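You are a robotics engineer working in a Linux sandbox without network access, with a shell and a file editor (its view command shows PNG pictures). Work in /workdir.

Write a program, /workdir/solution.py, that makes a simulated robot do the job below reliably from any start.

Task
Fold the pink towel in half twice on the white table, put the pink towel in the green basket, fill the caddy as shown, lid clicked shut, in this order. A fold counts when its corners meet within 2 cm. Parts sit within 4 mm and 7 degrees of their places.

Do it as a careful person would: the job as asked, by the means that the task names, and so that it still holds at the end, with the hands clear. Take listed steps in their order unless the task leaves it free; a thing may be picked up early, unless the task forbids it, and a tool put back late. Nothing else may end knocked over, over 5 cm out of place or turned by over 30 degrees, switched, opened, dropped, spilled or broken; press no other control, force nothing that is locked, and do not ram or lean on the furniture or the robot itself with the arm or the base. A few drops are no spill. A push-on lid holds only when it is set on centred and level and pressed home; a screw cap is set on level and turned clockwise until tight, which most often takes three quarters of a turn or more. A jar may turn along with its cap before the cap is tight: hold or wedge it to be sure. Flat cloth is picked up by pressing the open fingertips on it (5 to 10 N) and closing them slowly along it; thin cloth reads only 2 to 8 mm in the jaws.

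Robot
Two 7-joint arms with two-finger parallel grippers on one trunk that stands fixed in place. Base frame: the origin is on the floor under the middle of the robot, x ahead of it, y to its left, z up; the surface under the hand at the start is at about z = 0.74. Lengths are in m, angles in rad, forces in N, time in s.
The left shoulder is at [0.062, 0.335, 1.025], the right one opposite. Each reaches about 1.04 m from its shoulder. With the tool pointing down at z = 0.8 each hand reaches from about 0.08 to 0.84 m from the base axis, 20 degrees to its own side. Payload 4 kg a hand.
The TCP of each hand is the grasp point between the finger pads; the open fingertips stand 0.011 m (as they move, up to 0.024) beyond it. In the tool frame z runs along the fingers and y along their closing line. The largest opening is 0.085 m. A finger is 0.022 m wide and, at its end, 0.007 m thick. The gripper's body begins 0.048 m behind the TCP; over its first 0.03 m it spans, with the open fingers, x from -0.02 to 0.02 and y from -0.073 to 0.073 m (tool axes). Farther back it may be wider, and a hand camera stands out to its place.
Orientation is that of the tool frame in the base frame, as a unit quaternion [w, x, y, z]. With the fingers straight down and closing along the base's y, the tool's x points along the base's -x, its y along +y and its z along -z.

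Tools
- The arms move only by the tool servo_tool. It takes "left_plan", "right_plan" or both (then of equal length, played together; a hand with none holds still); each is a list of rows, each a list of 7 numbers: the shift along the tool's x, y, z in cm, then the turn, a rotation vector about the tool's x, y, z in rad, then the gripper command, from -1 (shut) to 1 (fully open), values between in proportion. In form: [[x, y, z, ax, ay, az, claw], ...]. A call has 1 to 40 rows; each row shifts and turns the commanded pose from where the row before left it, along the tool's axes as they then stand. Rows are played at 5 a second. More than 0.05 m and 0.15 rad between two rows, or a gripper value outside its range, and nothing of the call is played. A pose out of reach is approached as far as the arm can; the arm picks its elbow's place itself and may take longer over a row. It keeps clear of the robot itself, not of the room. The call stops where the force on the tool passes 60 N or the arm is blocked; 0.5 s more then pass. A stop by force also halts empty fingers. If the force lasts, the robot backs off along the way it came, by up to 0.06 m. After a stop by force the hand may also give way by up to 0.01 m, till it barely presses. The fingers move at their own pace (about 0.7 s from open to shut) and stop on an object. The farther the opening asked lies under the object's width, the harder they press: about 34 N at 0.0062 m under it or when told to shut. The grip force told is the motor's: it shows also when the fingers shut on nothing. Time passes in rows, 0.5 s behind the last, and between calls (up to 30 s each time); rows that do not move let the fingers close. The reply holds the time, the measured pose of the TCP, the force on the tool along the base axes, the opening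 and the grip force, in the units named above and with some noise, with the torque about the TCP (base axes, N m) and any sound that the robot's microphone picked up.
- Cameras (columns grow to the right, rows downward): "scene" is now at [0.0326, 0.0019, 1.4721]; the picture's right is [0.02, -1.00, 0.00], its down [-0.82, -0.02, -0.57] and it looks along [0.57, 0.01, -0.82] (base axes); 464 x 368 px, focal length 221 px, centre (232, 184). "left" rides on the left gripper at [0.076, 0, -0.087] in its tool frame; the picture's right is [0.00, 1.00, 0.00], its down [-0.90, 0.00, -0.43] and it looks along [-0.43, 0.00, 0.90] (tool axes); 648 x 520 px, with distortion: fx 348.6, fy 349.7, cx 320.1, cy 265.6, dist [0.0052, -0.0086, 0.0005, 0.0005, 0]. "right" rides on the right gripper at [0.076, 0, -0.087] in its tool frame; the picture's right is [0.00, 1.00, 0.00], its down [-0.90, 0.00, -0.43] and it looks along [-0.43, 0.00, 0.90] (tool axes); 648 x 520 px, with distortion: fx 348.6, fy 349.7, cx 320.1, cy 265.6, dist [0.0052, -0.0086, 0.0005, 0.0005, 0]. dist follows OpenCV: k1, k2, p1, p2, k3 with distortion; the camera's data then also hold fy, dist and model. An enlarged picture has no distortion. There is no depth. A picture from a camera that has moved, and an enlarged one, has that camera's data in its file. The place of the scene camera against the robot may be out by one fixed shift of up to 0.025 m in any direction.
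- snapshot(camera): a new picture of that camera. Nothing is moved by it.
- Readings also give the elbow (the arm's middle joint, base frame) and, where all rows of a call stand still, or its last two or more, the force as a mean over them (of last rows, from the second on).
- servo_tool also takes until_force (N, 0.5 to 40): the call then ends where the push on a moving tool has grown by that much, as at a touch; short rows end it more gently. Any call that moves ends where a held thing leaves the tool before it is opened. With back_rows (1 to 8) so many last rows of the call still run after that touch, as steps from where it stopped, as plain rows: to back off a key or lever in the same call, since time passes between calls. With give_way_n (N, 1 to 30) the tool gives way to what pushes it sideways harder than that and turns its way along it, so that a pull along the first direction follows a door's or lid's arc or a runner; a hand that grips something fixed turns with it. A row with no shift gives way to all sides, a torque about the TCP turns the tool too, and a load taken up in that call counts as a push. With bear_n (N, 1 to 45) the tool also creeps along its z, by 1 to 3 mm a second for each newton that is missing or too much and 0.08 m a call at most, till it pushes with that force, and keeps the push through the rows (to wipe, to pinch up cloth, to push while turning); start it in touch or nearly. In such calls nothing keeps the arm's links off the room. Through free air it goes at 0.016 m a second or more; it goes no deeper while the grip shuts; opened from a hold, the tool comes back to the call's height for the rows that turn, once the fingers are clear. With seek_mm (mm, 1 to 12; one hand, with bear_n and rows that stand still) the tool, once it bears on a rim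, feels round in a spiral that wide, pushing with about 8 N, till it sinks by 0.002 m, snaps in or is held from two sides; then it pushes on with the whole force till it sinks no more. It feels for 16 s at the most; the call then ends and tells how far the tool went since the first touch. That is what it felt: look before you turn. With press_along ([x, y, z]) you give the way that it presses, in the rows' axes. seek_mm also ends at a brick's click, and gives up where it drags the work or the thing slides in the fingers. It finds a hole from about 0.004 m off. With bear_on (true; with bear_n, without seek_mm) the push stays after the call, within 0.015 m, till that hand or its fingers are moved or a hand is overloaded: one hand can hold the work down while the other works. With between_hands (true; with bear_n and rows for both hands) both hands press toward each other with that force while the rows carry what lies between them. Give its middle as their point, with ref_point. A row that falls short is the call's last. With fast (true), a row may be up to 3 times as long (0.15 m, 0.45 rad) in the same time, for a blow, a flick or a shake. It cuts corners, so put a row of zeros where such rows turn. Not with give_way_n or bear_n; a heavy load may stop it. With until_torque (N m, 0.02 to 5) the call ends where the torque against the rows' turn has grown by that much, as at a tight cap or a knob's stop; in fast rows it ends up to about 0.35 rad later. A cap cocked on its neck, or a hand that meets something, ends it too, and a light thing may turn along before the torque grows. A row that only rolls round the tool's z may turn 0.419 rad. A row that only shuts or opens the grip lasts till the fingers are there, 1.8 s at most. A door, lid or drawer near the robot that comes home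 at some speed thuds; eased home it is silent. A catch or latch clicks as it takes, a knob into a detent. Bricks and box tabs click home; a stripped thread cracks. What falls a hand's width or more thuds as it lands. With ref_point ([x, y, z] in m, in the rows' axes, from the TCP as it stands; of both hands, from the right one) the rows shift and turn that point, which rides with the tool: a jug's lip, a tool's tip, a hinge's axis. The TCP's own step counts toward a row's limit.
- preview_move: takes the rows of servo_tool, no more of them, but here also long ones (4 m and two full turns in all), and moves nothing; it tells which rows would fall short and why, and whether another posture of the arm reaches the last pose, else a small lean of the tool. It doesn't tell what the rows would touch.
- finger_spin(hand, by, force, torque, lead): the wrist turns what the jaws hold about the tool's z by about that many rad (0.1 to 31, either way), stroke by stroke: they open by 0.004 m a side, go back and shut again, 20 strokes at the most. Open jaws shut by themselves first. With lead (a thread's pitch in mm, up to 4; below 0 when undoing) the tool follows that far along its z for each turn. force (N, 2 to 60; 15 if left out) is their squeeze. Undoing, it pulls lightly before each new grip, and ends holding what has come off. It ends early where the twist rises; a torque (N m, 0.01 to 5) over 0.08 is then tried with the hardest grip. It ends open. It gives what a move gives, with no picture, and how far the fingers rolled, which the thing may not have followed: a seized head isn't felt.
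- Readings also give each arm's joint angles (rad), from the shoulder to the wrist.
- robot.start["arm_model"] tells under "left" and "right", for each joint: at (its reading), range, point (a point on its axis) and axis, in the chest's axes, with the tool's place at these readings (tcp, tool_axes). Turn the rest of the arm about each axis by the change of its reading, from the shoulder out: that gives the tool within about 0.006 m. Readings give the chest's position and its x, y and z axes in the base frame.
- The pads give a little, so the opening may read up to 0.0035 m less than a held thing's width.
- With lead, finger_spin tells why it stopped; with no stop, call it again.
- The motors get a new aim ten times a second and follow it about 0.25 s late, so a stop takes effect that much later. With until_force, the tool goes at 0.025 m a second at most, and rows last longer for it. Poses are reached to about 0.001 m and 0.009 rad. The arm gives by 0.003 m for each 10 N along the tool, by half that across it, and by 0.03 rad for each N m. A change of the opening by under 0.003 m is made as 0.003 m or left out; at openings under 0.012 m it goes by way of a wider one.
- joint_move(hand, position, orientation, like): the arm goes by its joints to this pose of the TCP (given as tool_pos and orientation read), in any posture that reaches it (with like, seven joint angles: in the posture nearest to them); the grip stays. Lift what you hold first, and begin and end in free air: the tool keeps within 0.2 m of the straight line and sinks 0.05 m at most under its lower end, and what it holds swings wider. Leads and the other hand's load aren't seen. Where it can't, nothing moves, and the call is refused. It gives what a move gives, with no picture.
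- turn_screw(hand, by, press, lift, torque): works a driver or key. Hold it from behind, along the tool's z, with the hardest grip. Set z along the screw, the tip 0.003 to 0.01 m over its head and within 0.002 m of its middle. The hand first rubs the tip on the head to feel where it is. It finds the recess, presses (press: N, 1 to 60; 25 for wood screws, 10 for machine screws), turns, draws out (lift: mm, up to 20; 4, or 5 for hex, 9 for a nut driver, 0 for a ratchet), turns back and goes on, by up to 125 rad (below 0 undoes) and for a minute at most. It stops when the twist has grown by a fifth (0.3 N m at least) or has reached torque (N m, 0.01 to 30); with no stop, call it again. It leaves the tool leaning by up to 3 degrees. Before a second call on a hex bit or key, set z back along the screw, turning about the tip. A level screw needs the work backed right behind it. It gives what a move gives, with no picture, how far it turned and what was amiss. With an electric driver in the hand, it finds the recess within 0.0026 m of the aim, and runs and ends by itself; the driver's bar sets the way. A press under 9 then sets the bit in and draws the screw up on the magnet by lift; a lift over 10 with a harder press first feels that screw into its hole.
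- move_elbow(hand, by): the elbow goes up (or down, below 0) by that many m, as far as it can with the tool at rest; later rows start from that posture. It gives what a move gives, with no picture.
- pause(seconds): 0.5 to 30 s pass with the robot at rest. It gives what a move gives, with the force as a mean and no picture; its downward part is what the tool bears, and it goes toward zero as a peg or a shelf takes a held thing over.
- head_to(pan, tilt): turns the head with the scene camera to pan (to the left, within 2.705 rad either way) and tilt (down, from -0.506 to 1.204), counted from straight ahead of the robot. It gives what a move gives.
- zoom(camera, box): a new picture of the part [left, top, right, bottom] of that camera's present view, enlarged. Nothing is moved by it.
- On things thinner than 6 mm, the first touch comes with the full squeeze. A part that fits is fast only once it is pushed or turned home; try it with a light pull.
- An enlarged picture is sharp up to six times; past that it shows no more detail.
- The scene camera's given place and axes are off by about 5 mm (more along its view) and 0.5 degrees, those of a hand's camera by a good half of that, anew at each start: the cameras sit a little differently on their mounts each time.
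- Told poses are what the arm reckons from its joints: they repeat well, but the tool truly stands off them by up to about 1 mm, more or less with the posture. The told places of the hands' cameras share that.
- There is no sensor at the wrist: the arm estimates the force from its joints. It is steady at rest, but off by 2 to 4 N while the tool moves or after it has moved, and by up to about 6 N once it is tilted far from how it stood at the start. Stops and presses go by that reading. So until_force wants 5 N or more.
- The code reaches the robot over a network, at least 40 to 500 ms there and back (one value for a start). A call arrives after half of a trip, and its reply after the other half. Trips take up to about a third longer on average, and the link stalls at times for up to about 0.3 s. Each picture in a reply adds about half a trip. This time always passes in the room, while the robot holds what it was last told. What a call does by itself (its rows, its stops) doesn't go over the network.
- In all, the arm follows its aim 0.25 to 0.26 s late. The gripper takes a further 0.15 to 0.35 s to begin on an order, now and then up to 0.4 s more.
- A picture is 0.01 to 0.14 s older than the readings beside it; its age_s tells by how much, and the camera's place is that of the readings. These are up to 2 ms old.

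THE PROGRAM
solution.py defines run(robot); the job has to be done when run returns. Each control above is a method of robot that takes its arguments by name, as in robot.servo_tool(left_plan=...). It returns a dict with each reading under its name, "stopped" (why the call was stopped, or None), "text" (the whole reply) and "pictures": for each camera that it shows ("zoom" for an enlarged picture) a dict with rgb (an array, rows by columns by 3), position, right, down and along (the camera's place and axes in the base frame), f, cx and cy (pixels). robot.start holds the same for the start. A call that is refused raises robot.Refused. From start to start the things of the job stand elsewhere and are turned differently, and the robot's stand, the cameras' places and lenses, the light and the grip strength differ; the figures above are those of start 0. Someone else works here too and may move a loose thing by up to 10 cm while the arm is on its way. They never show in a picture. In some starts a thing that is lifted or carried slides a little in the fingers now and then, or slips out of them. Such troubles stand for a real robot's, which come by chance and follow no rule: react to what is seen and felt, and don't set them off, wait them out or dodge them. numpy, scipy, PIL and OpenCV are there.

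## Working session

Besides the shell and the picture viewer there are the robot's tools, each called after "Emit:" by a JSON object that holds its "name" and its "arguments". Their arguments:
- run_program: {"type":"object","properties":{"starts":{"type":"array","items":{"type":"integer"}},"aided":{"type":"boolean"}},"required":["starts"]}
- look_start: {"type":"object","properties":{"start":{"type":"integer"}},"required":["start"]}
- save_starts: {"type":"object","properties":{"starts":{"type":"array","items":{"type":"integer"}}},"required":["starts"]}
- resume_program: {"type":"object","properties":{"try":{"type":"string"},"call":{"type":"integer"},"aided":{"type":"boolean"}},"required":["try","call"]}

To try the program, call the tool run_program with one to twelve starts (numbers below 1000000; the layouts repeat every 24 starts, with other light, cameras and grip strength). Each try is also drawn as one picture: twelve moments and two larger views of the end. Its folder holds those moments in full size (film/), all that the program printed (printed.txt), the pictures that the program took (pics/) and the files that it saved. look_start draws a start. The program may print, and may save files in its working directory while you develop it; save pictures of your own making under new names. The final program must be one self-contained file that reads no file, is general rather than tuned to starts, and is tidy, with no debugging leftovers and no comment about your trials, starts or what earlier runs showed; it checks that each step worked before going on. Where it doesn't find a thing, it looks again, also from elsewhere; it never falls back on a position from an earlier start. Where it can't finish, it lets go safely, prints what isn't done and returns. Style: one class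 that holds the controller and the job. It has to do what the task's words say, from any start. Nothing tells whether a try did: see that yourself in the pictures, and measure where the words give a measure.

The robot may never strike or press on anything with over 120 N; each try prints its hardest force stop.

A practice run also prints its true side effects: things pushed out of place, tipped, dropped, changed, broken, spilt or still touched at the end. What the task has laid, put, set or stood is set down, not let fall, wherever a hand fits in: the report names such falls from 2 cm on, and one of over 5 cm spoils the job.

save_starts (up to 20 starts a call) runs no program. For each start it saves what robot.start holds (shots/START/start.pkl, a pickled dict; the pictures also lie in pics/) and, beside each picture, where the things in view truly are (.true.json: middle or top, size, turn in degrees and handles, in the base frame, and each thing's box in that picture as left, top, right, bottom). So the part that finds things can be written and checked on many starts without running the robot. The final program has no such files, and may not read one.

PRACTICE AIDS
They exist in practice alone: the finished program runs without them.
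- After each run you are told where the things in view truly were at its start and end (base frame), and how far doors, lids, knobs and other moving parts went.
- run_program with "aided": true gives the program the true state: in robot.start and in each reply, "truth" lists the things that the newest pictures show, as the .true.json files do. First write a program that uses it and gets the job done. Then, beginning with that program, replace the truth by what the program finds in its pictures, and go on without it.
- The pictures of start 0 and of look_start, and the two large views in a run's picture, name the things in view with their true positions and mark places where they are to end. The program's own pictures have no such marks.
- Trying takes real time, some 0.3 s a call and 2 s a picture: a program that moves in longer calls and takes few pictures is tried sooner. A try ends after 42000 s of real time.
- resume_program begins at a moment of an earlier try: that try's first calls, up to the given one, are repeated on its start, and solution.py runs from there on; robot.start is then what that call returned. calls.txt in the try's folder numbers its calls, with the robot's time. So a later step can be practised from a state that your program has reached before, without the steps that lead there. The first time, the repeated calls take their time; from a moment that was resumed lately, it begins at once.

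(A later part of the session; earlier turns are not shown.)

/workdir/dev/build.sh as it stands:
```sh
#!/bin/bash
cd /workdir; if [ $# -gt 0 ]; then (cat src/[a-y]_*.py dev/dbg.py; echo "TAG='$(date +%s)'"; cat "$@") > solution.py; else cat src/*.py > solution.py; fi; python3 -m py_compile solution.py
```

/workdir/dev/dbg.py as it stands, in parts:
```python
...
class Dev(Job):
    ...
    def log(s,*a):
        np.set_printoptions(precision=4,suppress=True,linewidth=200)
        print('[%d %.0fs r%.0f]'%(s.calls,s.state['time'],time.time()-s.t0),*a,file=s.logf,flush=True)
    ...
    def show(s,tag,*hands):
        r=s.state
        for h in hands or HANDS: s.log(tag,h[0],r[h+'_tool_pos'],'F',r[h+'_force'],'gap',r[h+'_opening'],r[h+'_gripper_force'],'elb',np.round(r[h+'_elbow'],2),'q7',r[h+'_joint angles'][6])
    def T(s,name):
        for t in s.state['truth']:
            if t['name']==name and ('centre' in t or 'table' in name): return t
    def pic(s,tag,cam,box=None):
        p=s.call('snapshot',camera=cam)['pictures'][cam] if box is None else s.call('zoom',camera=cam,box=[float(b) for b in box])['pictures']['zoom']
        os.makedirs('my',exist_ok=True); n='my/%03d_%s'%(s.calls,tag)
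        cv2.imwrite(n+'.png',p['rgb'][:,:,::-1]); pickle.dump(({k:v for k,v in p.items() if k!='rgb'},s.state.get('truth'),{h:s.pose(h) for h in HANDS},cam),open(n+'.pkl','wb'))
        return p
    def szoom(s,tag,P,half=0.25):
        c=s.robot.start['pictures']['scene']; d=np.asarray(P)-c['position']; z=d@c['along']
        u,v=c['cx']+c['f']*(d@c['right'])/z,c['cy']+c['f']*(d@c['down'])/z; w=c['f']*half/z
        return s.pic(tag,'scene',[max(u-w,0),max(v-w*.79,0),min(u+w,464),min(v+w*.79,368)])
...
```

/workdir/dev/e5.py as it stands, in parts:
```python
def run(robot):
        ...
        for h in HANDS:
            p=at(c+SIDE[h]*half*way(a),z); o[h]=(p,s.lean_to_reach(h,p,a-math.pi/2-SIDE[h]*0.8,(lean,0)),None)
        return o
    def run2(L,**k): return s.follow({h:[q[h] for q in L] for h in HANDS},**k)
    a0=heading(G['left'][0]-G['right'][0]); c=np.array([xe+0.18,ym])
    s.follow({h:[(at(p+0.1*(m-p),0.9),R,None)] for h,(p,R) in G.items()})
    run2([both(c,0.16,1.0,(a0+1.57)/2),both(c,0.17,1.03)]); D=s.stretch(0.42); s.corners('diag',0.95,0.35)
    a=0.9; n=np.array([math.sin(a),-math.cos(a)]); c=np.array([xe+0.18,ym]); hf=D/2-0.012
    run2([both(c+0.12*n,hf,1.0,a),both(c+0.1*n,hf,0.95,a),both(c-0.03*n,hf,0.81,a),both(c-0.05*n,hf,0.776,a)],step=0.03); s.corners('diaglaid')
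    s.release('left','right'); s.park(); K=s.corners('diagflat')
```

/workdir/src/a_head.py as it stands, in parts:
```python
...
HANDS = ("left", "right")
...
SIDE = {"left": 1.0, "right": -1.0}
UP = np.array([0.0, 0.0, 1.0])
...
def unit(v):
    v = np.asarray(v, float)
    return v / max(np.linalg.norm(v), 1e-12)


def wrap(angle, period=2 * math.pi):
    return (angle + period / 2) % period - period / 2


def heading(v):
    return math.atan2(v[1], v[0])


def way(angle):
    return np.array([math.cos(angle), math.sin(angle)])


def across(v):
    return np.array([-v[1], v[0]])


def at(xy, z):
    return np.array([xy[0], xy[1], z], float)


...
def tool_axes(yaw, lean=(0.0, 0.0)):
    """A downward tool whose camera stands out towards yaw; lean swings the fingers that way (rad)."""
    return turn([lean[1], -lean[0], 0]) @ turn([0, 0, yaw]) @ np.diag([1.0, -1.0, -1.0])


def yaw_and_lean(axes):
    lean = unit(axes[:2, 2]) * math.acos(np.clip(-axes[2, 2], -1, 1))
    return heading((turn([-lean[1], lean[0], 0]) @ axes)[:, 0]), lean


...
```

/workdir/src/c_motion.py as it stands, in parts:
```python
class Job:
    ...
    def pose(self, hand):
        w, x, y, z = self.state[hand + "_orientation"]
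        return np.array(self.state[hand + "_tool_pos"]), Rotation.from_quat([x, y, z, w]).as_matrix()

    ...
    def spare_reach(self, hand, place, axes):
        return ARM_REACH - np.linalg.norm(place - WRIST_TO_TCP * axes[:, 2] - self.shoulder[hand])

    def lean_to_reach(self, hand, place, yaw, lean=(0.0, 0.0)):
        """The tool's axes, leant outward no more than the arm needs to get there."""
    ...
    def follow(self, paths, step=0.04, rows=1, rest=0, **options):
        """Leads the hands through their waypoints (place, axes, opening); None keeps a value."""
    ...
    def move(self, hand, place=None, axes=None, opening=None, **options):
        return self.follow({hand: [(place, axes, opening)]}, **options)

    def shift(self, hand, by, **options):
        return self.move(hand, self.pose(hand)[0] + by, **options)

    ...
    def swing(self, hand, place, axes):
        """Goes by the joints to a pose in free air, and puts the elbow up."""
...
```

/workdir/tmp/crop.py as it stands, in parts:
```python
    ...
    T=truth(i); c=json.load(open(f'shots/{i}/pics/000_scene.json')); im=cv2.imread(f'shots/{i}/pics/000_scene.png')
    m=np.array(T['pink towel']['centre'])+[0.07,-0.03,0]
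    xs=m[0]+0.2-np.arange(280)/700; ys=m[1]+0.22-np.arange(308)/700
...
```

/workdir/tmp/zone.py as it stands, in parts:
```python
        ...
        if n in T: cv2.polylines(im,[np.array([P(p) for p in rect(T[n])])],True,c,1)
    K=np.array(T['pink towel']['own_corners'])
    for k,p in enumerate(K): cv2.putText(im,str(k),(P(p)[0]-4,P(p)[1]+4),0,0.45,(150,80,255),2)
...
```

View /workdir/tmp/a.png

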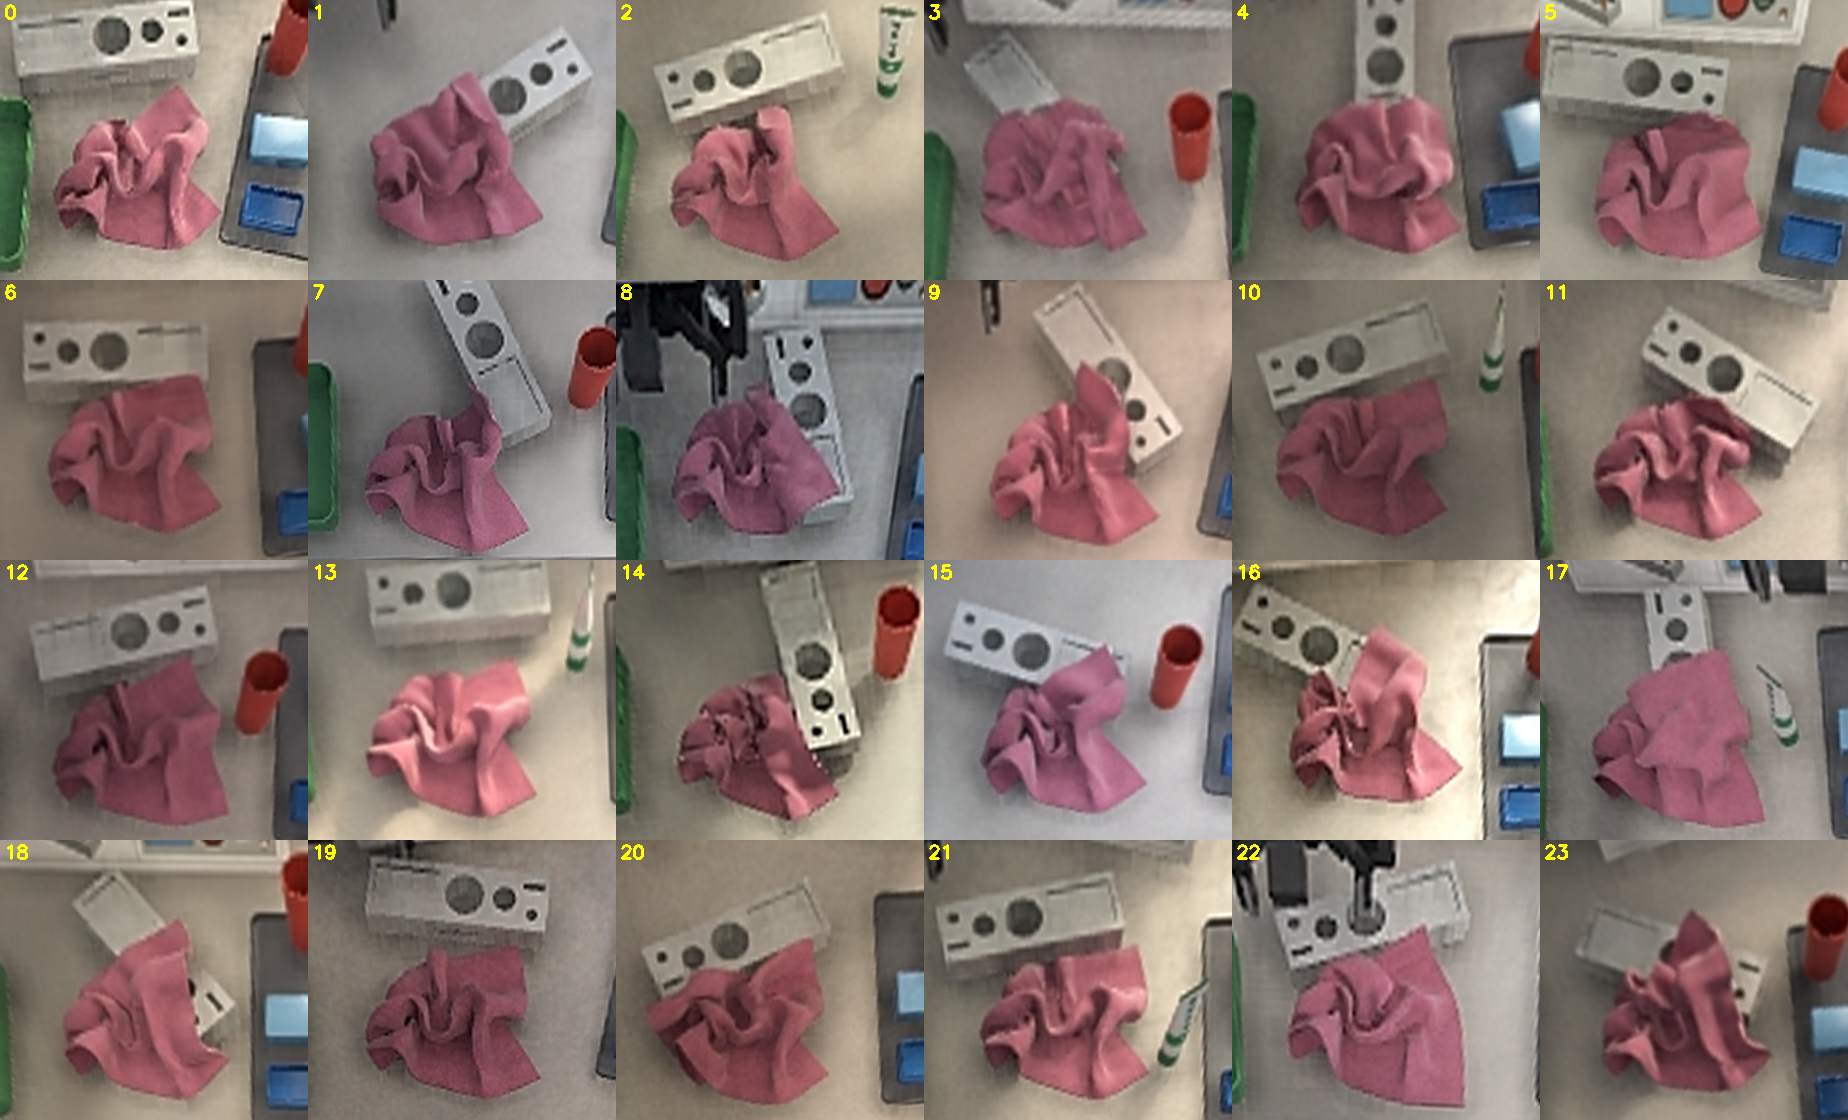

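```bash
cd /workdir && cat > src/b_view.py <<'EOF'


class View:
    """One picture with the geometry of the camera that took it."""

    def __init__(self, picture):
        self.rgb = np.asarray(picture["rgb"])
        self.place = np.array(picture["position"], float)
        self.axes = np.array([picture["right"], picture["down"], picture["along"]], float).T
        self.focal = np.array([picture["f"], picture.get("fy", picture["f"])], float)
        self.centre = np.array([picture["cx"], picture["cy"]], float)
        self.dist = np.array(picture.get("dist", [0.0] * 5), float)
EOF
python3 - <<'EOF'
import pickle,json
s=pickle.load(open('/workdir/shots/3/start.pkl','rb'))
for c,p in s['pictures'].items(): print(c,{k:(v.shape if k=='rgb' else v) for k,v in p.items()})
print([k for k in s if k not in('pictures',)])
import glob
print(pickle.load(open(glob.glob('/workdir/runs/008_start20/my/*kite.pkl')[0],'rb'))[0])
EOF
rm src/b_view.py; grep -h "closed\|pressed" runs/00[78]*/log.txt | cut -c1-130 | head -40
```

```text
scene {'position': array([0.0304, 0.0271, 1.4744]), 'right': array([ 0.2995, -0.9541,  0.    ]), 'down': array([-0.7672, -0.2408, -0.5945]), 'along': array([ 0.5672,  0.178 , -0.8041]), 'f': 202.6, 'cx': 232.0, 'cy': 184.0, 'age_s': 0.033, 'rgb': (368, 464, 3)}
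right {'position': array([ 0.376 , -0.0801,  1.1151]), 'right': array([2.3e-03, 1.0e+00, 6.0e-04]), 'down': array([ 0.9029, -0.0023,  0.4299]), 'along': array([ 4.299e-01, -4.000e-04, -9.029e-01]), 'f': 348.6, 'cx': 320.1, 'cy': 265.6, 'fy': 349.7, 'dist': array([ 0.0052, -0.0086,  0.0005,  0.0005,  0.    ]), 'model': 'radial', 'age_s': 0.045, 'rgb': (520, 648, 3)}
left {'position': array([0.4375, 0.313 , 1.0882]), 'right': array([-1.e-04,  1.e+00,  5.e-04]), 'down': array([ 9.023e-01, -1.000e-04,  4.312e-01]), 'along': array([ 4.312e-01,  5.000e-04, -9.023e-01]), 'f': 348.6, 'cx': 320.1, 'cy': 265.6, 'fy': 349.7, 'dist': array([ 0.0052, -0.0086,  0.0005,  0.0005,  0.    ]), 'model': 'radial', 'age_s': 0.055, 'rgb': (520, 648, 3)}
['stopped', 'text', 'time', 'left_tool_pos', 'left_orientation', 'left_force', 'left_wrist_torque', 'left_opening', 'left_gripper_force', 'left_joint angles', 'left_elbow', 'right_tool_pos', 'right_orientation', 'right_force', 'right_wrist_torque', 'right_opening', 'right_gripper_force', 'right_joint angles', 'right_elbow', 'chest position', 'chest axes', 'head pan, tilt', 'arm_model']
{'position': array([0.0312, 0.0081, 1.4712]), 'right': array([ 0.0925, -0.9957,  0.    ]), 'down': array([-0.8212, -0.0763, -0.5656]), 'along': array([ 0.5631,  0.0523, -0.8247]), 'f': 662.6, 'cx': 207.6, 'cy': 177.8, 'age_s': 0.028}
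[14 48s r147] pressed l [0.4205, 0.1267, 0.7688] F [0.7, -1.6, 14.7] gap 0.0416 3.1 elb [0.3  0.23 1.35] q7 -1.267
[14 48s r147] pressed r [0.4048, -0.0611, 0.7659] F [-0.5, 0.2, 5.3] gap 0.04 0.3 elb [ 0.19 -0.05  1.31] q7 -0.4
[15 56s r286] closed l [0.4221, 0.1253, 0.7717] F [2.0, -3.7, 18.2] gap 0.0085 24.5 elb [0.3  0.23 1.36] q7 -1.271
[15 56s r286] closed r [0.4055, -0.0595, 0.7677] F [-0.3, 1.5, 7.3] gap 0.0072 4.0 elb [ 0.19 -0.05  1.31] q7 -0.405
[24 78s r481] pressed l [0.3685, 0.1583, 0.8] F [-0.1, 0.6, 0.3] gap 0.0504 0.1 elb [0.38 0.43 1.28] q7 0.18
[24 78s r481] pressed r [0.3395, -0.0274, 0.7986] F [-0.5, -0.6, 0.7] gap 0.0511 0.1 elb [ 0.19 -0.12  1.37] q7 0.96
[25 90s r559] closed l [0.3685, 0.1588, 0.8003] F [-0.5, 0.3, 0.9] gap 0.0032 10.4 elb [0.38 0.42 1.28] q7 0.171
[25 90s r559] closed r [0.3391, -0.0287, 0.7976] F [-1.1, 0.4, -0.7] gap 0.0 22.7 elb [ 0.18 -0.12  1.37] q7 0.937
[42 113s r687] pressed r [0.3819, -0.0488, 0.7639] F [-0.4, 0.0, 0.5] gap 0.0599 0.0 elb [ 0.21 -0.09  1.34] q7 0.056
[43 122s r782] closed r [0.3832, -0.0473, 0.7673] F [-2.0, 1.8, 7.6] gap 0.0059 12.2 elb [ 0.21 -0.09  1.34] q7 0.054
[14 49s r155] pressed l [0.4202, 0.1291, 0.7695] F [-0.5, -0.7, 13.7] gap 0.0412 1.8 elb [0.3  0.24 1.35] q7 -1.302
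[14 49s r155] pressed r [0.4047, -0.0608, 0.7661] F [-0.2, -0.3, 8.6] gap 0.0404 0.7 elb [ 0.19 -0.05  1.31] q7 -0.403
[15 57s r304] closed l [0.4205, 0.1297, 0.7716] F [-1.1, 0.0, 16.2] gap 0.0064 12.4 elb [0.3  0.23 1.36] q7 -1.3
[15 57s r304] closed r [0.4063, -0.0602, 0.7676] F [1.1, 2.2, 9.2] gap 0.0032 12.5 elb [ 0.19 -0.05  1.31] q7 -0.401
[24 80s r492] pressed l [0.4304, 0.1311, 0.7712] F [-1.4, 36.7, 23.7] gap 0.0304 3.5 elb [0.37 0.35 1.31] q7 0.66
[24 80s r492] pressed r [0.3726, -0.0446, 0.7669] F [-3.3, -36.7, 6.3] gap 0.0296 0.2 elb [ 0.22 -0.11  1.35] q7 0.951
[25 88s r598] closed l [0.4312, 0.1305, 0.7709] F [-1.4, 32.9, 20.7] gap 0.0085 11.1 elb [0.37 0.35 1.31] q7 0.663
[25 88s r598] closed r [0.3734, -0.0447, 0.7674] F [-1.9, -36.5, 4.5] gap 0.0036 27.7 elb [ 0.22 -0.11  1.35] q7 0.946
[42 115s r847] pressed r [0.474, -0.047, 0.7674] F [-2.0, -0.8, 9.6] gap 0.0416 1.9 elb [ 0.36 -0.24  1.3 ] q7 -0.935
[43 123s r948] closed r [0.4755, -0.046, 0.7701] F [0.5, 2.0, 11.1] gap 0.0072 14.7 elb [ 0.36 -0.24  1.3 ] q7 -0.937
[14 47s r143] pressed l [0.42, 0.1292, 0.7692] F [-1.8, -0.2, 11.2] gap 0.042 2.7 elb [0.29 0.21 1.36] q7 -1.166
[14 47s r143] pressed r [0.4051, -0.0603, 0.7656] F [0.1, 0.9, 6.2] gap 0.0404 0.1 elb [ 0.19 -0.04  1.3 ] q7 -0.394
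[15 59s r322] closed l [0.4206, 0.1285, 0.7716] F [0.1, 0.4, 16.7] gap 0.0068 14.4 elb [0.29 0.22 1.36] q7 -1.162
[15 59s r322] closed r [0.4061, -0.059, 0.7675] F [-0.5, 2.9, 8.3] gap 0.0072 3.0 elb [ 0.19 -0.05  1.3 ] q7 -0.396
[24 82s r527] pressed l [0.3685, 0.1714, 0.7676] F [-0.4, 29.1, 9.4] gap 0.0408 0.9 elb [0.32 0.32 1.35] q7 0.609
[24 82s r527] pressed r [0.3267, -0.0109, 0.7642] F [-0.9, -29.8, 10.0] gap 0.042 2.5 elb [ 0.19 -0.09  1.35] q7 0.85
[25 91s r651] closed l [0.3687, 0.1714, 0.7698] F [0.9, 32.7, 13.6] gap 0.0084 9.1 elb [0.32 0.32 1.36] q7 0.604
[25 91s r651] closed r [0.3219, -0.0087, 0.7667] F [-8.6, -29.4, 15.3] gap 0.0048 23.0 elb [ 0.19 -0.1   1.35] q7 0.852
[42 111s r773] pressed r [0.3106, 0.1971, 0.8413] F [-0.1, -0.3, 1.5] gap 0.05 0.2 elb [ 0.11 -0.    1.28] q7 -0.991
[43 114s r781] closed r [0.3106, 0.197, 0.8414] F [-0.2, -0.3, 1.5] gap 0.0 17.7 elb [ 0.11 -0.    1.28] q7 -0.991
[14 42s r139] pressed l [0.4204, 0.1286, 0.77] F [0.0, -0.7, 10.6] gap 0.0421 2.4 elb [0.29 0.21 1.36] q7 -1.15
[14 42s r139] pressed r [0.4049, -0.0606, 0.7661] F [-3.6, 0.4, 5.2] gap 0.0402 0.0 elb [ 0.19 -0.04  1.3 ] q7 -0.386
[15 51s r298] closed l [0.4209, 0.1283, 0.7726] F [1.4, -1.6, 14.3] gap 0.0066 15.2 elb [0.29 0.22 1.36] q7 -1.152
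[15 51s r298] closed r [0.4062, -0.0601, 0.7676] F [-0.7, 3.7, 9.2] gap 0.007 4.0 elb [ 0.19 -0.04  1.31] q7 -0.387
[24 70s r469] pressed l [0.3023, 0.2235, 0.7666] F [0.5, 0.2, 8.3] gap 0.0304 0.1 elb [0.28 0.29 1.38] q7 0.34
[24 70s r469] pressed r [0.3132, -0.0036, 0.7665] F [0.2, -0.9, 5.1] gap 0.0304 0.2 elb [ 0.18 -0.09  1.35] q7 1.094
[25 78s r531] closed l [0.3018, 0.2237, 0.7638] F [-0.2, -0.1, -0.6] gap 0.0 17.1 elb [0.28 0.29 1.38] q7 0.34
[25 78s r531] closed r [0.3136, -0.0033, 0.7669] F [0.7, 0.5, 5.4] gap 0.0059 4.0 elb [ 0.18 -0.09  1.35] q7 1.098
[42 96s r651] pressed r [0.4297, -0.0629, 0.7686] F [-1.3, -0.1, 9.8] gap 0.0398 1.2 elb [ 0.23 -0.08  1.32] q7 -0.077
[43 99s r683] closed r [0.4301, -0.0605, 0.7696] F [-2.4, 2.8, 11.6] gap 0.0105 18.6 elb [ 0.23 -0.08  1.32] q7 -0.08
```

```bash
cd /workdir && cat > dev/cl.py <<'EOF'
def tipz(w): return 0.011+(math.sqrt(0.05714**2-(w/2-0.0049)**2)-0.04304)*0.92
class C(Dev):
    def setup(s):
        s.swing('left',np.array([0.38,0.25,1.08]),tool_axes(0)); s.swing('right',np.array([0.4,-0.3,1.08]),tool_axes(0)); s.geo()
    def geo(s):
        s.pic('all','scene')
        s.tr=np.array(s.T('grey toiletries tray')['centre']); s.bk=np.array(s.T('green basket')['centre'])
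        s.xe=min((0.23,0.28,0.33,0.38),key=lambda x:abs(x+0.137-s.bk[0])); s.ym=(s.bk[1]-0.13+s.tr[1]+0.14)/2+0.015
    def corners(s,tag,z=0.76,half=0.3):
        s.last=s.szoom(tag,[s.xe+0.18,s.ym,z],half); t=s.T('pink towel'); C=np.array(t['own_corners']); s.log(tag,C.tolist(),'open',t['lies_open'],'top',t['top_z']); return C
    def caddy(s):
        s.move('right',np.array([0.45,s.ym-0.1,1.02]))
        for k in range(2):
            s.pic('cad','right'); c=s.T('wash caddy'); cp=np.array(c['centre']); cy=math.radians(c['yaw'])
            az=heading(cp-s.shoulder['right']); y=min((cy,cy+math.pi),key=lambda a:abs(wrap(a-az)))
            for l in np.arange(0,0.6,0.05):
                R=tool_axes(y,l*way(y)*np.sign(way(y)@way(az)))
                if s.spare_reach('right',at(cp,0.88),R)>0: break
            s.move('right',at(cp,0.86),R)
        s.move('right',at(cp,0.759),step=0.03); s.move('right',opening=0,rest=2); s.show('caddy','right')
        s.follow({'right':[(at(cp,0.85),R,None),(at(cp-[0.12,0.03,0],1.0),R,None),(np.array([0.45,s.tr[1]-0.33,1.0]),R,None),(np.array([0.45,s.tr[1]-0.33,0.79]),R,None),(np.array([0.45,s.tr[1]-0.33,0.759]),R,None)]})
        s.move('right',opening=0.085); s.shift('right',0.27*UP)
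    def pinch(s,G,w,extra=0.,rows=4):
        z=0.7425+extra
        s.follow({h:[(at(p,0.79),R,w)] for h,(p,R) in G.items()})
        low={h:0.011*abs(R[2,0])+(s_-tipz(w))*0 for h,(p,R) in G.items() for s_ in [0]}
        def tcp(h,w): p,R=G[h]; return at(p,z+low[h])-tipz(w)*R[:,2]
        s.follow({h:[(tcp(h,w),R,w)] for h,(p,R) in G.items()},step=0.01); s.show('pressed',*G)
        P={h:s.pose(h)[0] for h in G}
        s.follow({h:[(P[h]+tcp(h,w*f)-tcp(h,w)+[0,0,0.0001*i],None,w*f) for i,f in enumerate(np.linspace(1,0,rows+1)[1:],1)] for h in G},rest=2); s.show('closed',*G)
    def release(s,*H,w=0.04,up=0.08):
        s.follow({h:[(s.pose(h)[0]+0.002*UP,None,w)] for h in H},rest=2); s.show('opened',*H)
        s.follow({h:[(s.pose(h)[0]+up*UP,None,None)] for h in H},step=0.025)
    def park(s):
        s.follow({h:[(at(s.pose(h)[0],1.0),s.lean_to_reach(h,at(s.pose(h)[0],1.0),yaw_and_lean(s.pose(h)[1])[0],yaw_and_lean(s.pose(h)[1])[1]),None),(np.array([0.36,np.clip(s.ym+0.3*SIDE[h],-1,0.35),1.05]),tool_axes(0),None)] for h in HANDS},step=0.048)
    def over(s,tag,h='right'):
        p=np.array([s.xe+0.13,s.ym-0.03,1.02]); s.move(h,p,s.lean_to_reach(h,p,0,(0.35,0)),0.085,step=0.048); s.pic(tag,h); s.move(h,np.array([0.36,np.clip(s.ym+0.3*SIDE[h],-1,0.35),1.05]),tool_axes(0),step=0.048)
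    def near_yaw(s,h,p,yaw,bias=0):
        az=heading(at(p,0)-s.shoulder[h]); return min((yaw,yaw+math.pi),key=lambda a:abs(wrap(a-az-bias)))
    def stretch(s,maxd):
        a,b=s.pose('left')[0],s.pose('right')[0]; e=unit(a-b); m=(a+b)/2
        s.follow({h:[(m+SIDE[h]*e*maxd/2,None,None)] for h in HANDS},step=0.005,until_force=5); s.show('taut')
        a,b=s.pose('left')[0],s.pose('right')[0]; d=np.linalg.norm(a-b); s.log('span',d); return d
    def run2(s,L,**k): return s.follow({h:[q[h] for q in L] for h in HANDS},**k)
    def pair(s,c,a,half,z,rel,lean=(0,0)):
        o={}
        for h in HANDS:
            p=at(np.asarray(c)+SIDE[h]*half*way(a),z); o[h]=(p,s.lean_to_reach(h,p,a+rel[h],lean),None)
        return o
EOF
cat > dev/e6.py <<'EOF'
def edge_grip(s,L,Rr,inward,style):
    e=unit(L-Rr); G={}
    for h,c in (('left',L),('right',Rr)):
        o=SIDE[h]*e; b=unit(inward-o)
        if style==0: p=c+0.012*b; yaw=heading(unit(o+inward))
        if style==1: p=c-0.010*o+0.005*inward; yaw=heading(o)
        if style==2: p=c-0.010*o+0.018*inward; yaw=heading(o)
        if style==3: p=c+0.012*b; yaw=heading(b)
        G[h]=(p,tool_axes(yaw))
    return G
def lay_fold(s,G,V,fold=True):
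    xe,ym=s.xe,s.ym
    a0=heading(G['left'][0]-G['right'][0]); m=(G['left'][0]+G['right'][0])/2; half=np.linalg.norm(G['left'][0]-G['right'][0])/2
    rel={h:wrap(yaw_and_lean(G[h][1])[0]-a0) for h in HANDS}; a=math.pi/2; am=a0+wrap(a-a0)/2
    c=np.array([xe+0.14,ym])
    s.run2([s.pair(m,a0,half,0.84,rel),s.pair((m+c)/2,am,half,0.97,rel),s.pair(c,a,half,1.09,rel)])
    D=s.stretch(0.24); half=D/2-0.005; s.corners('hang',0.9,0.35)
    P=lambda x,z:s.pair([xe+x,ym],a,half,z,rel)
    s.run2([P(-0.01,1.10),P(0.01,1.08),P(0.30,0.86)],step=0.035); K=s.corners('laid'); s.pic('laidL','left'); s.show('laid')
    free=sorted(K,key=lambda k:k[0])[:2]; free=sorted(free,key=lambda k:-k[1]); a=heading(free[0]-free[1]); fm=(free[0]+free[1])[:2]/2; f=way(a-math.pi/2)
    P=lambda x,z:s.pair(fm+x*f,a,half,z,rel)
    ins=[0.012,0.012,0.022,0.012][V%4]
    s.run2([P(0.16,0.875),P(0.08,0.84),P(ins+0.015,0.79),P(ins,0.775)],step=0.03); s.show('folded'); s.pic('foldL','left'); s.corners('held')
    s.release('left','right'); s.pic('relL','left'); s.park(); K=s.corners('fold1'); s.over('o1')
    s.log('ERR1',K[3]-K[0],K[2]-K[1]); return K
def fold2(s,K,V):
    K=K[:,:2]; order=np.argsort(K[:,1]); Rr=K[order[:2]].mean(0); L=K[order[2:]].mean(0); e=unit(L-Rr); f=-across(e)
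    two=V<5; ins=[0.008,0.02][V%2]
    if two:
        G={'right':(Rr+0.012*f+ins*e,tool_axes(heading(-f),0.3*f)),'left':(Rr+0.135*f+ins*e,tool_axes(heading(f),-0.15*f))}
        s.follow({'left':[(at(G['left'][0]+0.04*f,0.95),G['left'][1],0.045)]}); s.follow({'right':[(at(G['right'][0]-0.05*f,0.95),G['right'][1],0.045)]})
    else:
        G={'right':(Rr+0.07*f+ins*e,tool_axes(heading(f)))}; s.follow({'right':[(at(G['right'][0],0.95),G['right'][1],0.045)]})
    s.pinch(G,0.045,0.002); s.corners('pin2')
    W=np.linalg.norm(L-Rr)-ins-0.016
    def P(t,z): return [(at(p+t*e,z)-0.024*R[:,2],R,None) for h,(p,R) in G.items()]
    path=[P(0.03,0.79),P(0.08,0.83),P(W/2+0.01,0.845),P(W-0.055,0.82),P(W-0.012,0.775),P(W,0.758)]
    s.follow({h:[q[i] for q in path] for i,h in enumerate(G)},step=0.03); s.show('folded2',*G); s.corners('held2')
    s.release(*G,w=0.045); s.park(); K=s.corners('fold2'); s.over('o2'); s.log('ERR2',max(np.linalg.norm(p-q) for p in K for q in K))
    return K[:,:2].mean(0),e,f
def basket(s,c,e,f,V):
    h='left'; b=s.bk[:2]; spine=V%2; w=0.06
    if spine: p=c+0.07*f-0.105*e+0.012*e; sg=1
    else: p=c+0.055*f-0.012*e; sg=-1
    R=tool_axes(heading(f)); s.follow({h:[(at(p,0.95),R,w)]}); s.pinch({h:(p,R)},w,0.005); s.pic('pin3',h)
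    d=sg*e; q=b-0.05*d
    s.follow({h:[(at(p+0.03*d,0.82),R,None),(at(p+0.05*d,0.93),R,None),(at(b+0.09*d,0.93),R,None)]},step=0.035); s.corners('carry',0.8,0.45)
    s.follow({h:[(at(b+0.085*d,0.885),R,None),(at(b-0.03*d,0.80),R,None),(at(q,0.78),R,None)]},step=0.025); s.show('inb',h)
    s.release(h,w=0.05); s.pic('rel3',h); s.park(); s.szoom('basket',s.bk,0.2); K=np.array(s.T('pink towel')['own_corners']); s.log('ERR3',K.tolist(),max(np.linalg.norm(p-q) for p in K for q in K))
def run(robot):
    s=C(robot); N=int(os.getcwd().split('start')[-1]); s.setup(); xe,ym=s.xe,s.ym
    if N%24==19:
        V=N//24-3; s.log('variant',V)
        s.caddy(); s.park(); K=s.corners('start')
        G=edge_grip(s,K[3][:2],K[2][:2],across(unit((K[3]-K[2])[:2])),0 if V<8 else 3) 
        e=unit((K[3]-K[2])[:2]); G=edge_grip(s,K[3][:2],K[2][:2],across(e),V%4)
        s.follow({'left':[(at(G['left'][0],0.95),G['left'][1],0.04)]}); s.follow({'right':[(at(G['right'][0],0.95),G['right'][1],0.04)]})
        s.pinch(G,0.04); s.pic('pinL','left'); s.pic('pinR','right')
        K=lay_fold(s,G,V); c,e,f=fold2(s,K,V); basket(s,c,e,f,V//2)
        return
    K=s.corners('start'); mid=np.array(s.T('pink towel')['centre'])
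    d=unit((mid-K[2])[:2]); p=K[2][:2]+0.018*d; yaw=s.near_yaw('left',p,heading(d)+math.pi/2); R=tool_axes(yaw)
    s.move('right',np.array([0.36,min(-0.3,ym-0.45),1.1]))
    s.follow({'left':[(at(p,1.0),R,0.04)]}); s.pinch({'left':(p,R)},0.04,(K[2][2]-0.744)); 
    hp=np.array([xe+0.1,min(ym+0.22,0.5),1.22])
    s.follow({'left':[(at(p+0.04*d,0.9),R,None),(at(mid,1.1),s.lean_to_reach('left',at(mid,1.1),yaw),None),(hp,s.lean_to_reach('left',hp,yaw,(0.2,0)),None)]}); s.show('hang','left')
    s.caddy(); s.move('right',np.array([0.36,ym-0.35,1.1]))
    A=np.array([xe+0.15,ym-0.10]); B=np.array([xe+0.15,ym+0.24]); L=lambda p:(p,s.lean_to_reach('left',p,yaw),None)
    s.follow({'left':[L(at(A,1.19))]},rest=2); s.corners('hang2',0.9,0.35)
    s.follow({'left':[L(at(A+[0,0.02],1.16)),L(at(B,0.95))]}); K=s.corners('kite')
    q=np.array([xe+0.15,ym-0.08,1.0]); s.move('right',q,s.lean_to_reach('right',q,1.57,(0,0.2)),0.06); s.pic('tip','right')
    d=unit(B-K[0][:2]); p=K[0][:2]+0.02*d; R=tool_axes(heading(d))
    s.move('right',at(p,0.9),R); s.pinch({'right':(p,R)},0.06); s.pic('tip2','right')
    a=math.pi/2; rel={'left':yaw-a,'right':0.}; c=np.array([xe+0.12,ym+0.04])
    s.run2([s.pair(c,a,0.16,0.9,rel),s.pair(c,a,0.17,1.02,rel)]); D=s.stretch(0.42); s.corners('diag',0.9,0.35)
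    P=lambda x,z:s.pair([xe+x,ym+0.04],a,D/2-0.008,z,rel)
    s.run2([P(0.0,0.99),P(0.02,0.96),P(0.26,0.80),P(0.275,0.785)],step=0.035); s.corners('diaglaid')
    s.release('left','right'); s.park(); K=s.corners('diagflat'); s.over('o0')
    L_,R_=(K[3],K[2]) if K[3][1]>K[2][1] else (K[2],K[3])
    cands=[(K[0],K[1]),(K[2],K[3])]; L_,R_=min(cands,key=lambda c:abs((c[0][1]+c[1][1])/2-ym+0.03))
    if L_[1]<R_[1]: L_,R_=R_,L_
    e=unit((L_-R_)[:2]); inw=across(e)*np.sign(across(e)@(K.mean(0)-L_)[:2]); G=edge_grip(s,L_[:2],R_[:2],inw,0)
    s.follow({h:[(at(G[h][0],0.95),G[h][1],0.04)] for h in HANDS}); s.pinch(G,0.04); lay_fold(s,G,0)
EOF
dev/build.sh dev/cl.py dev/e6.py
```

```text
(no output)
```

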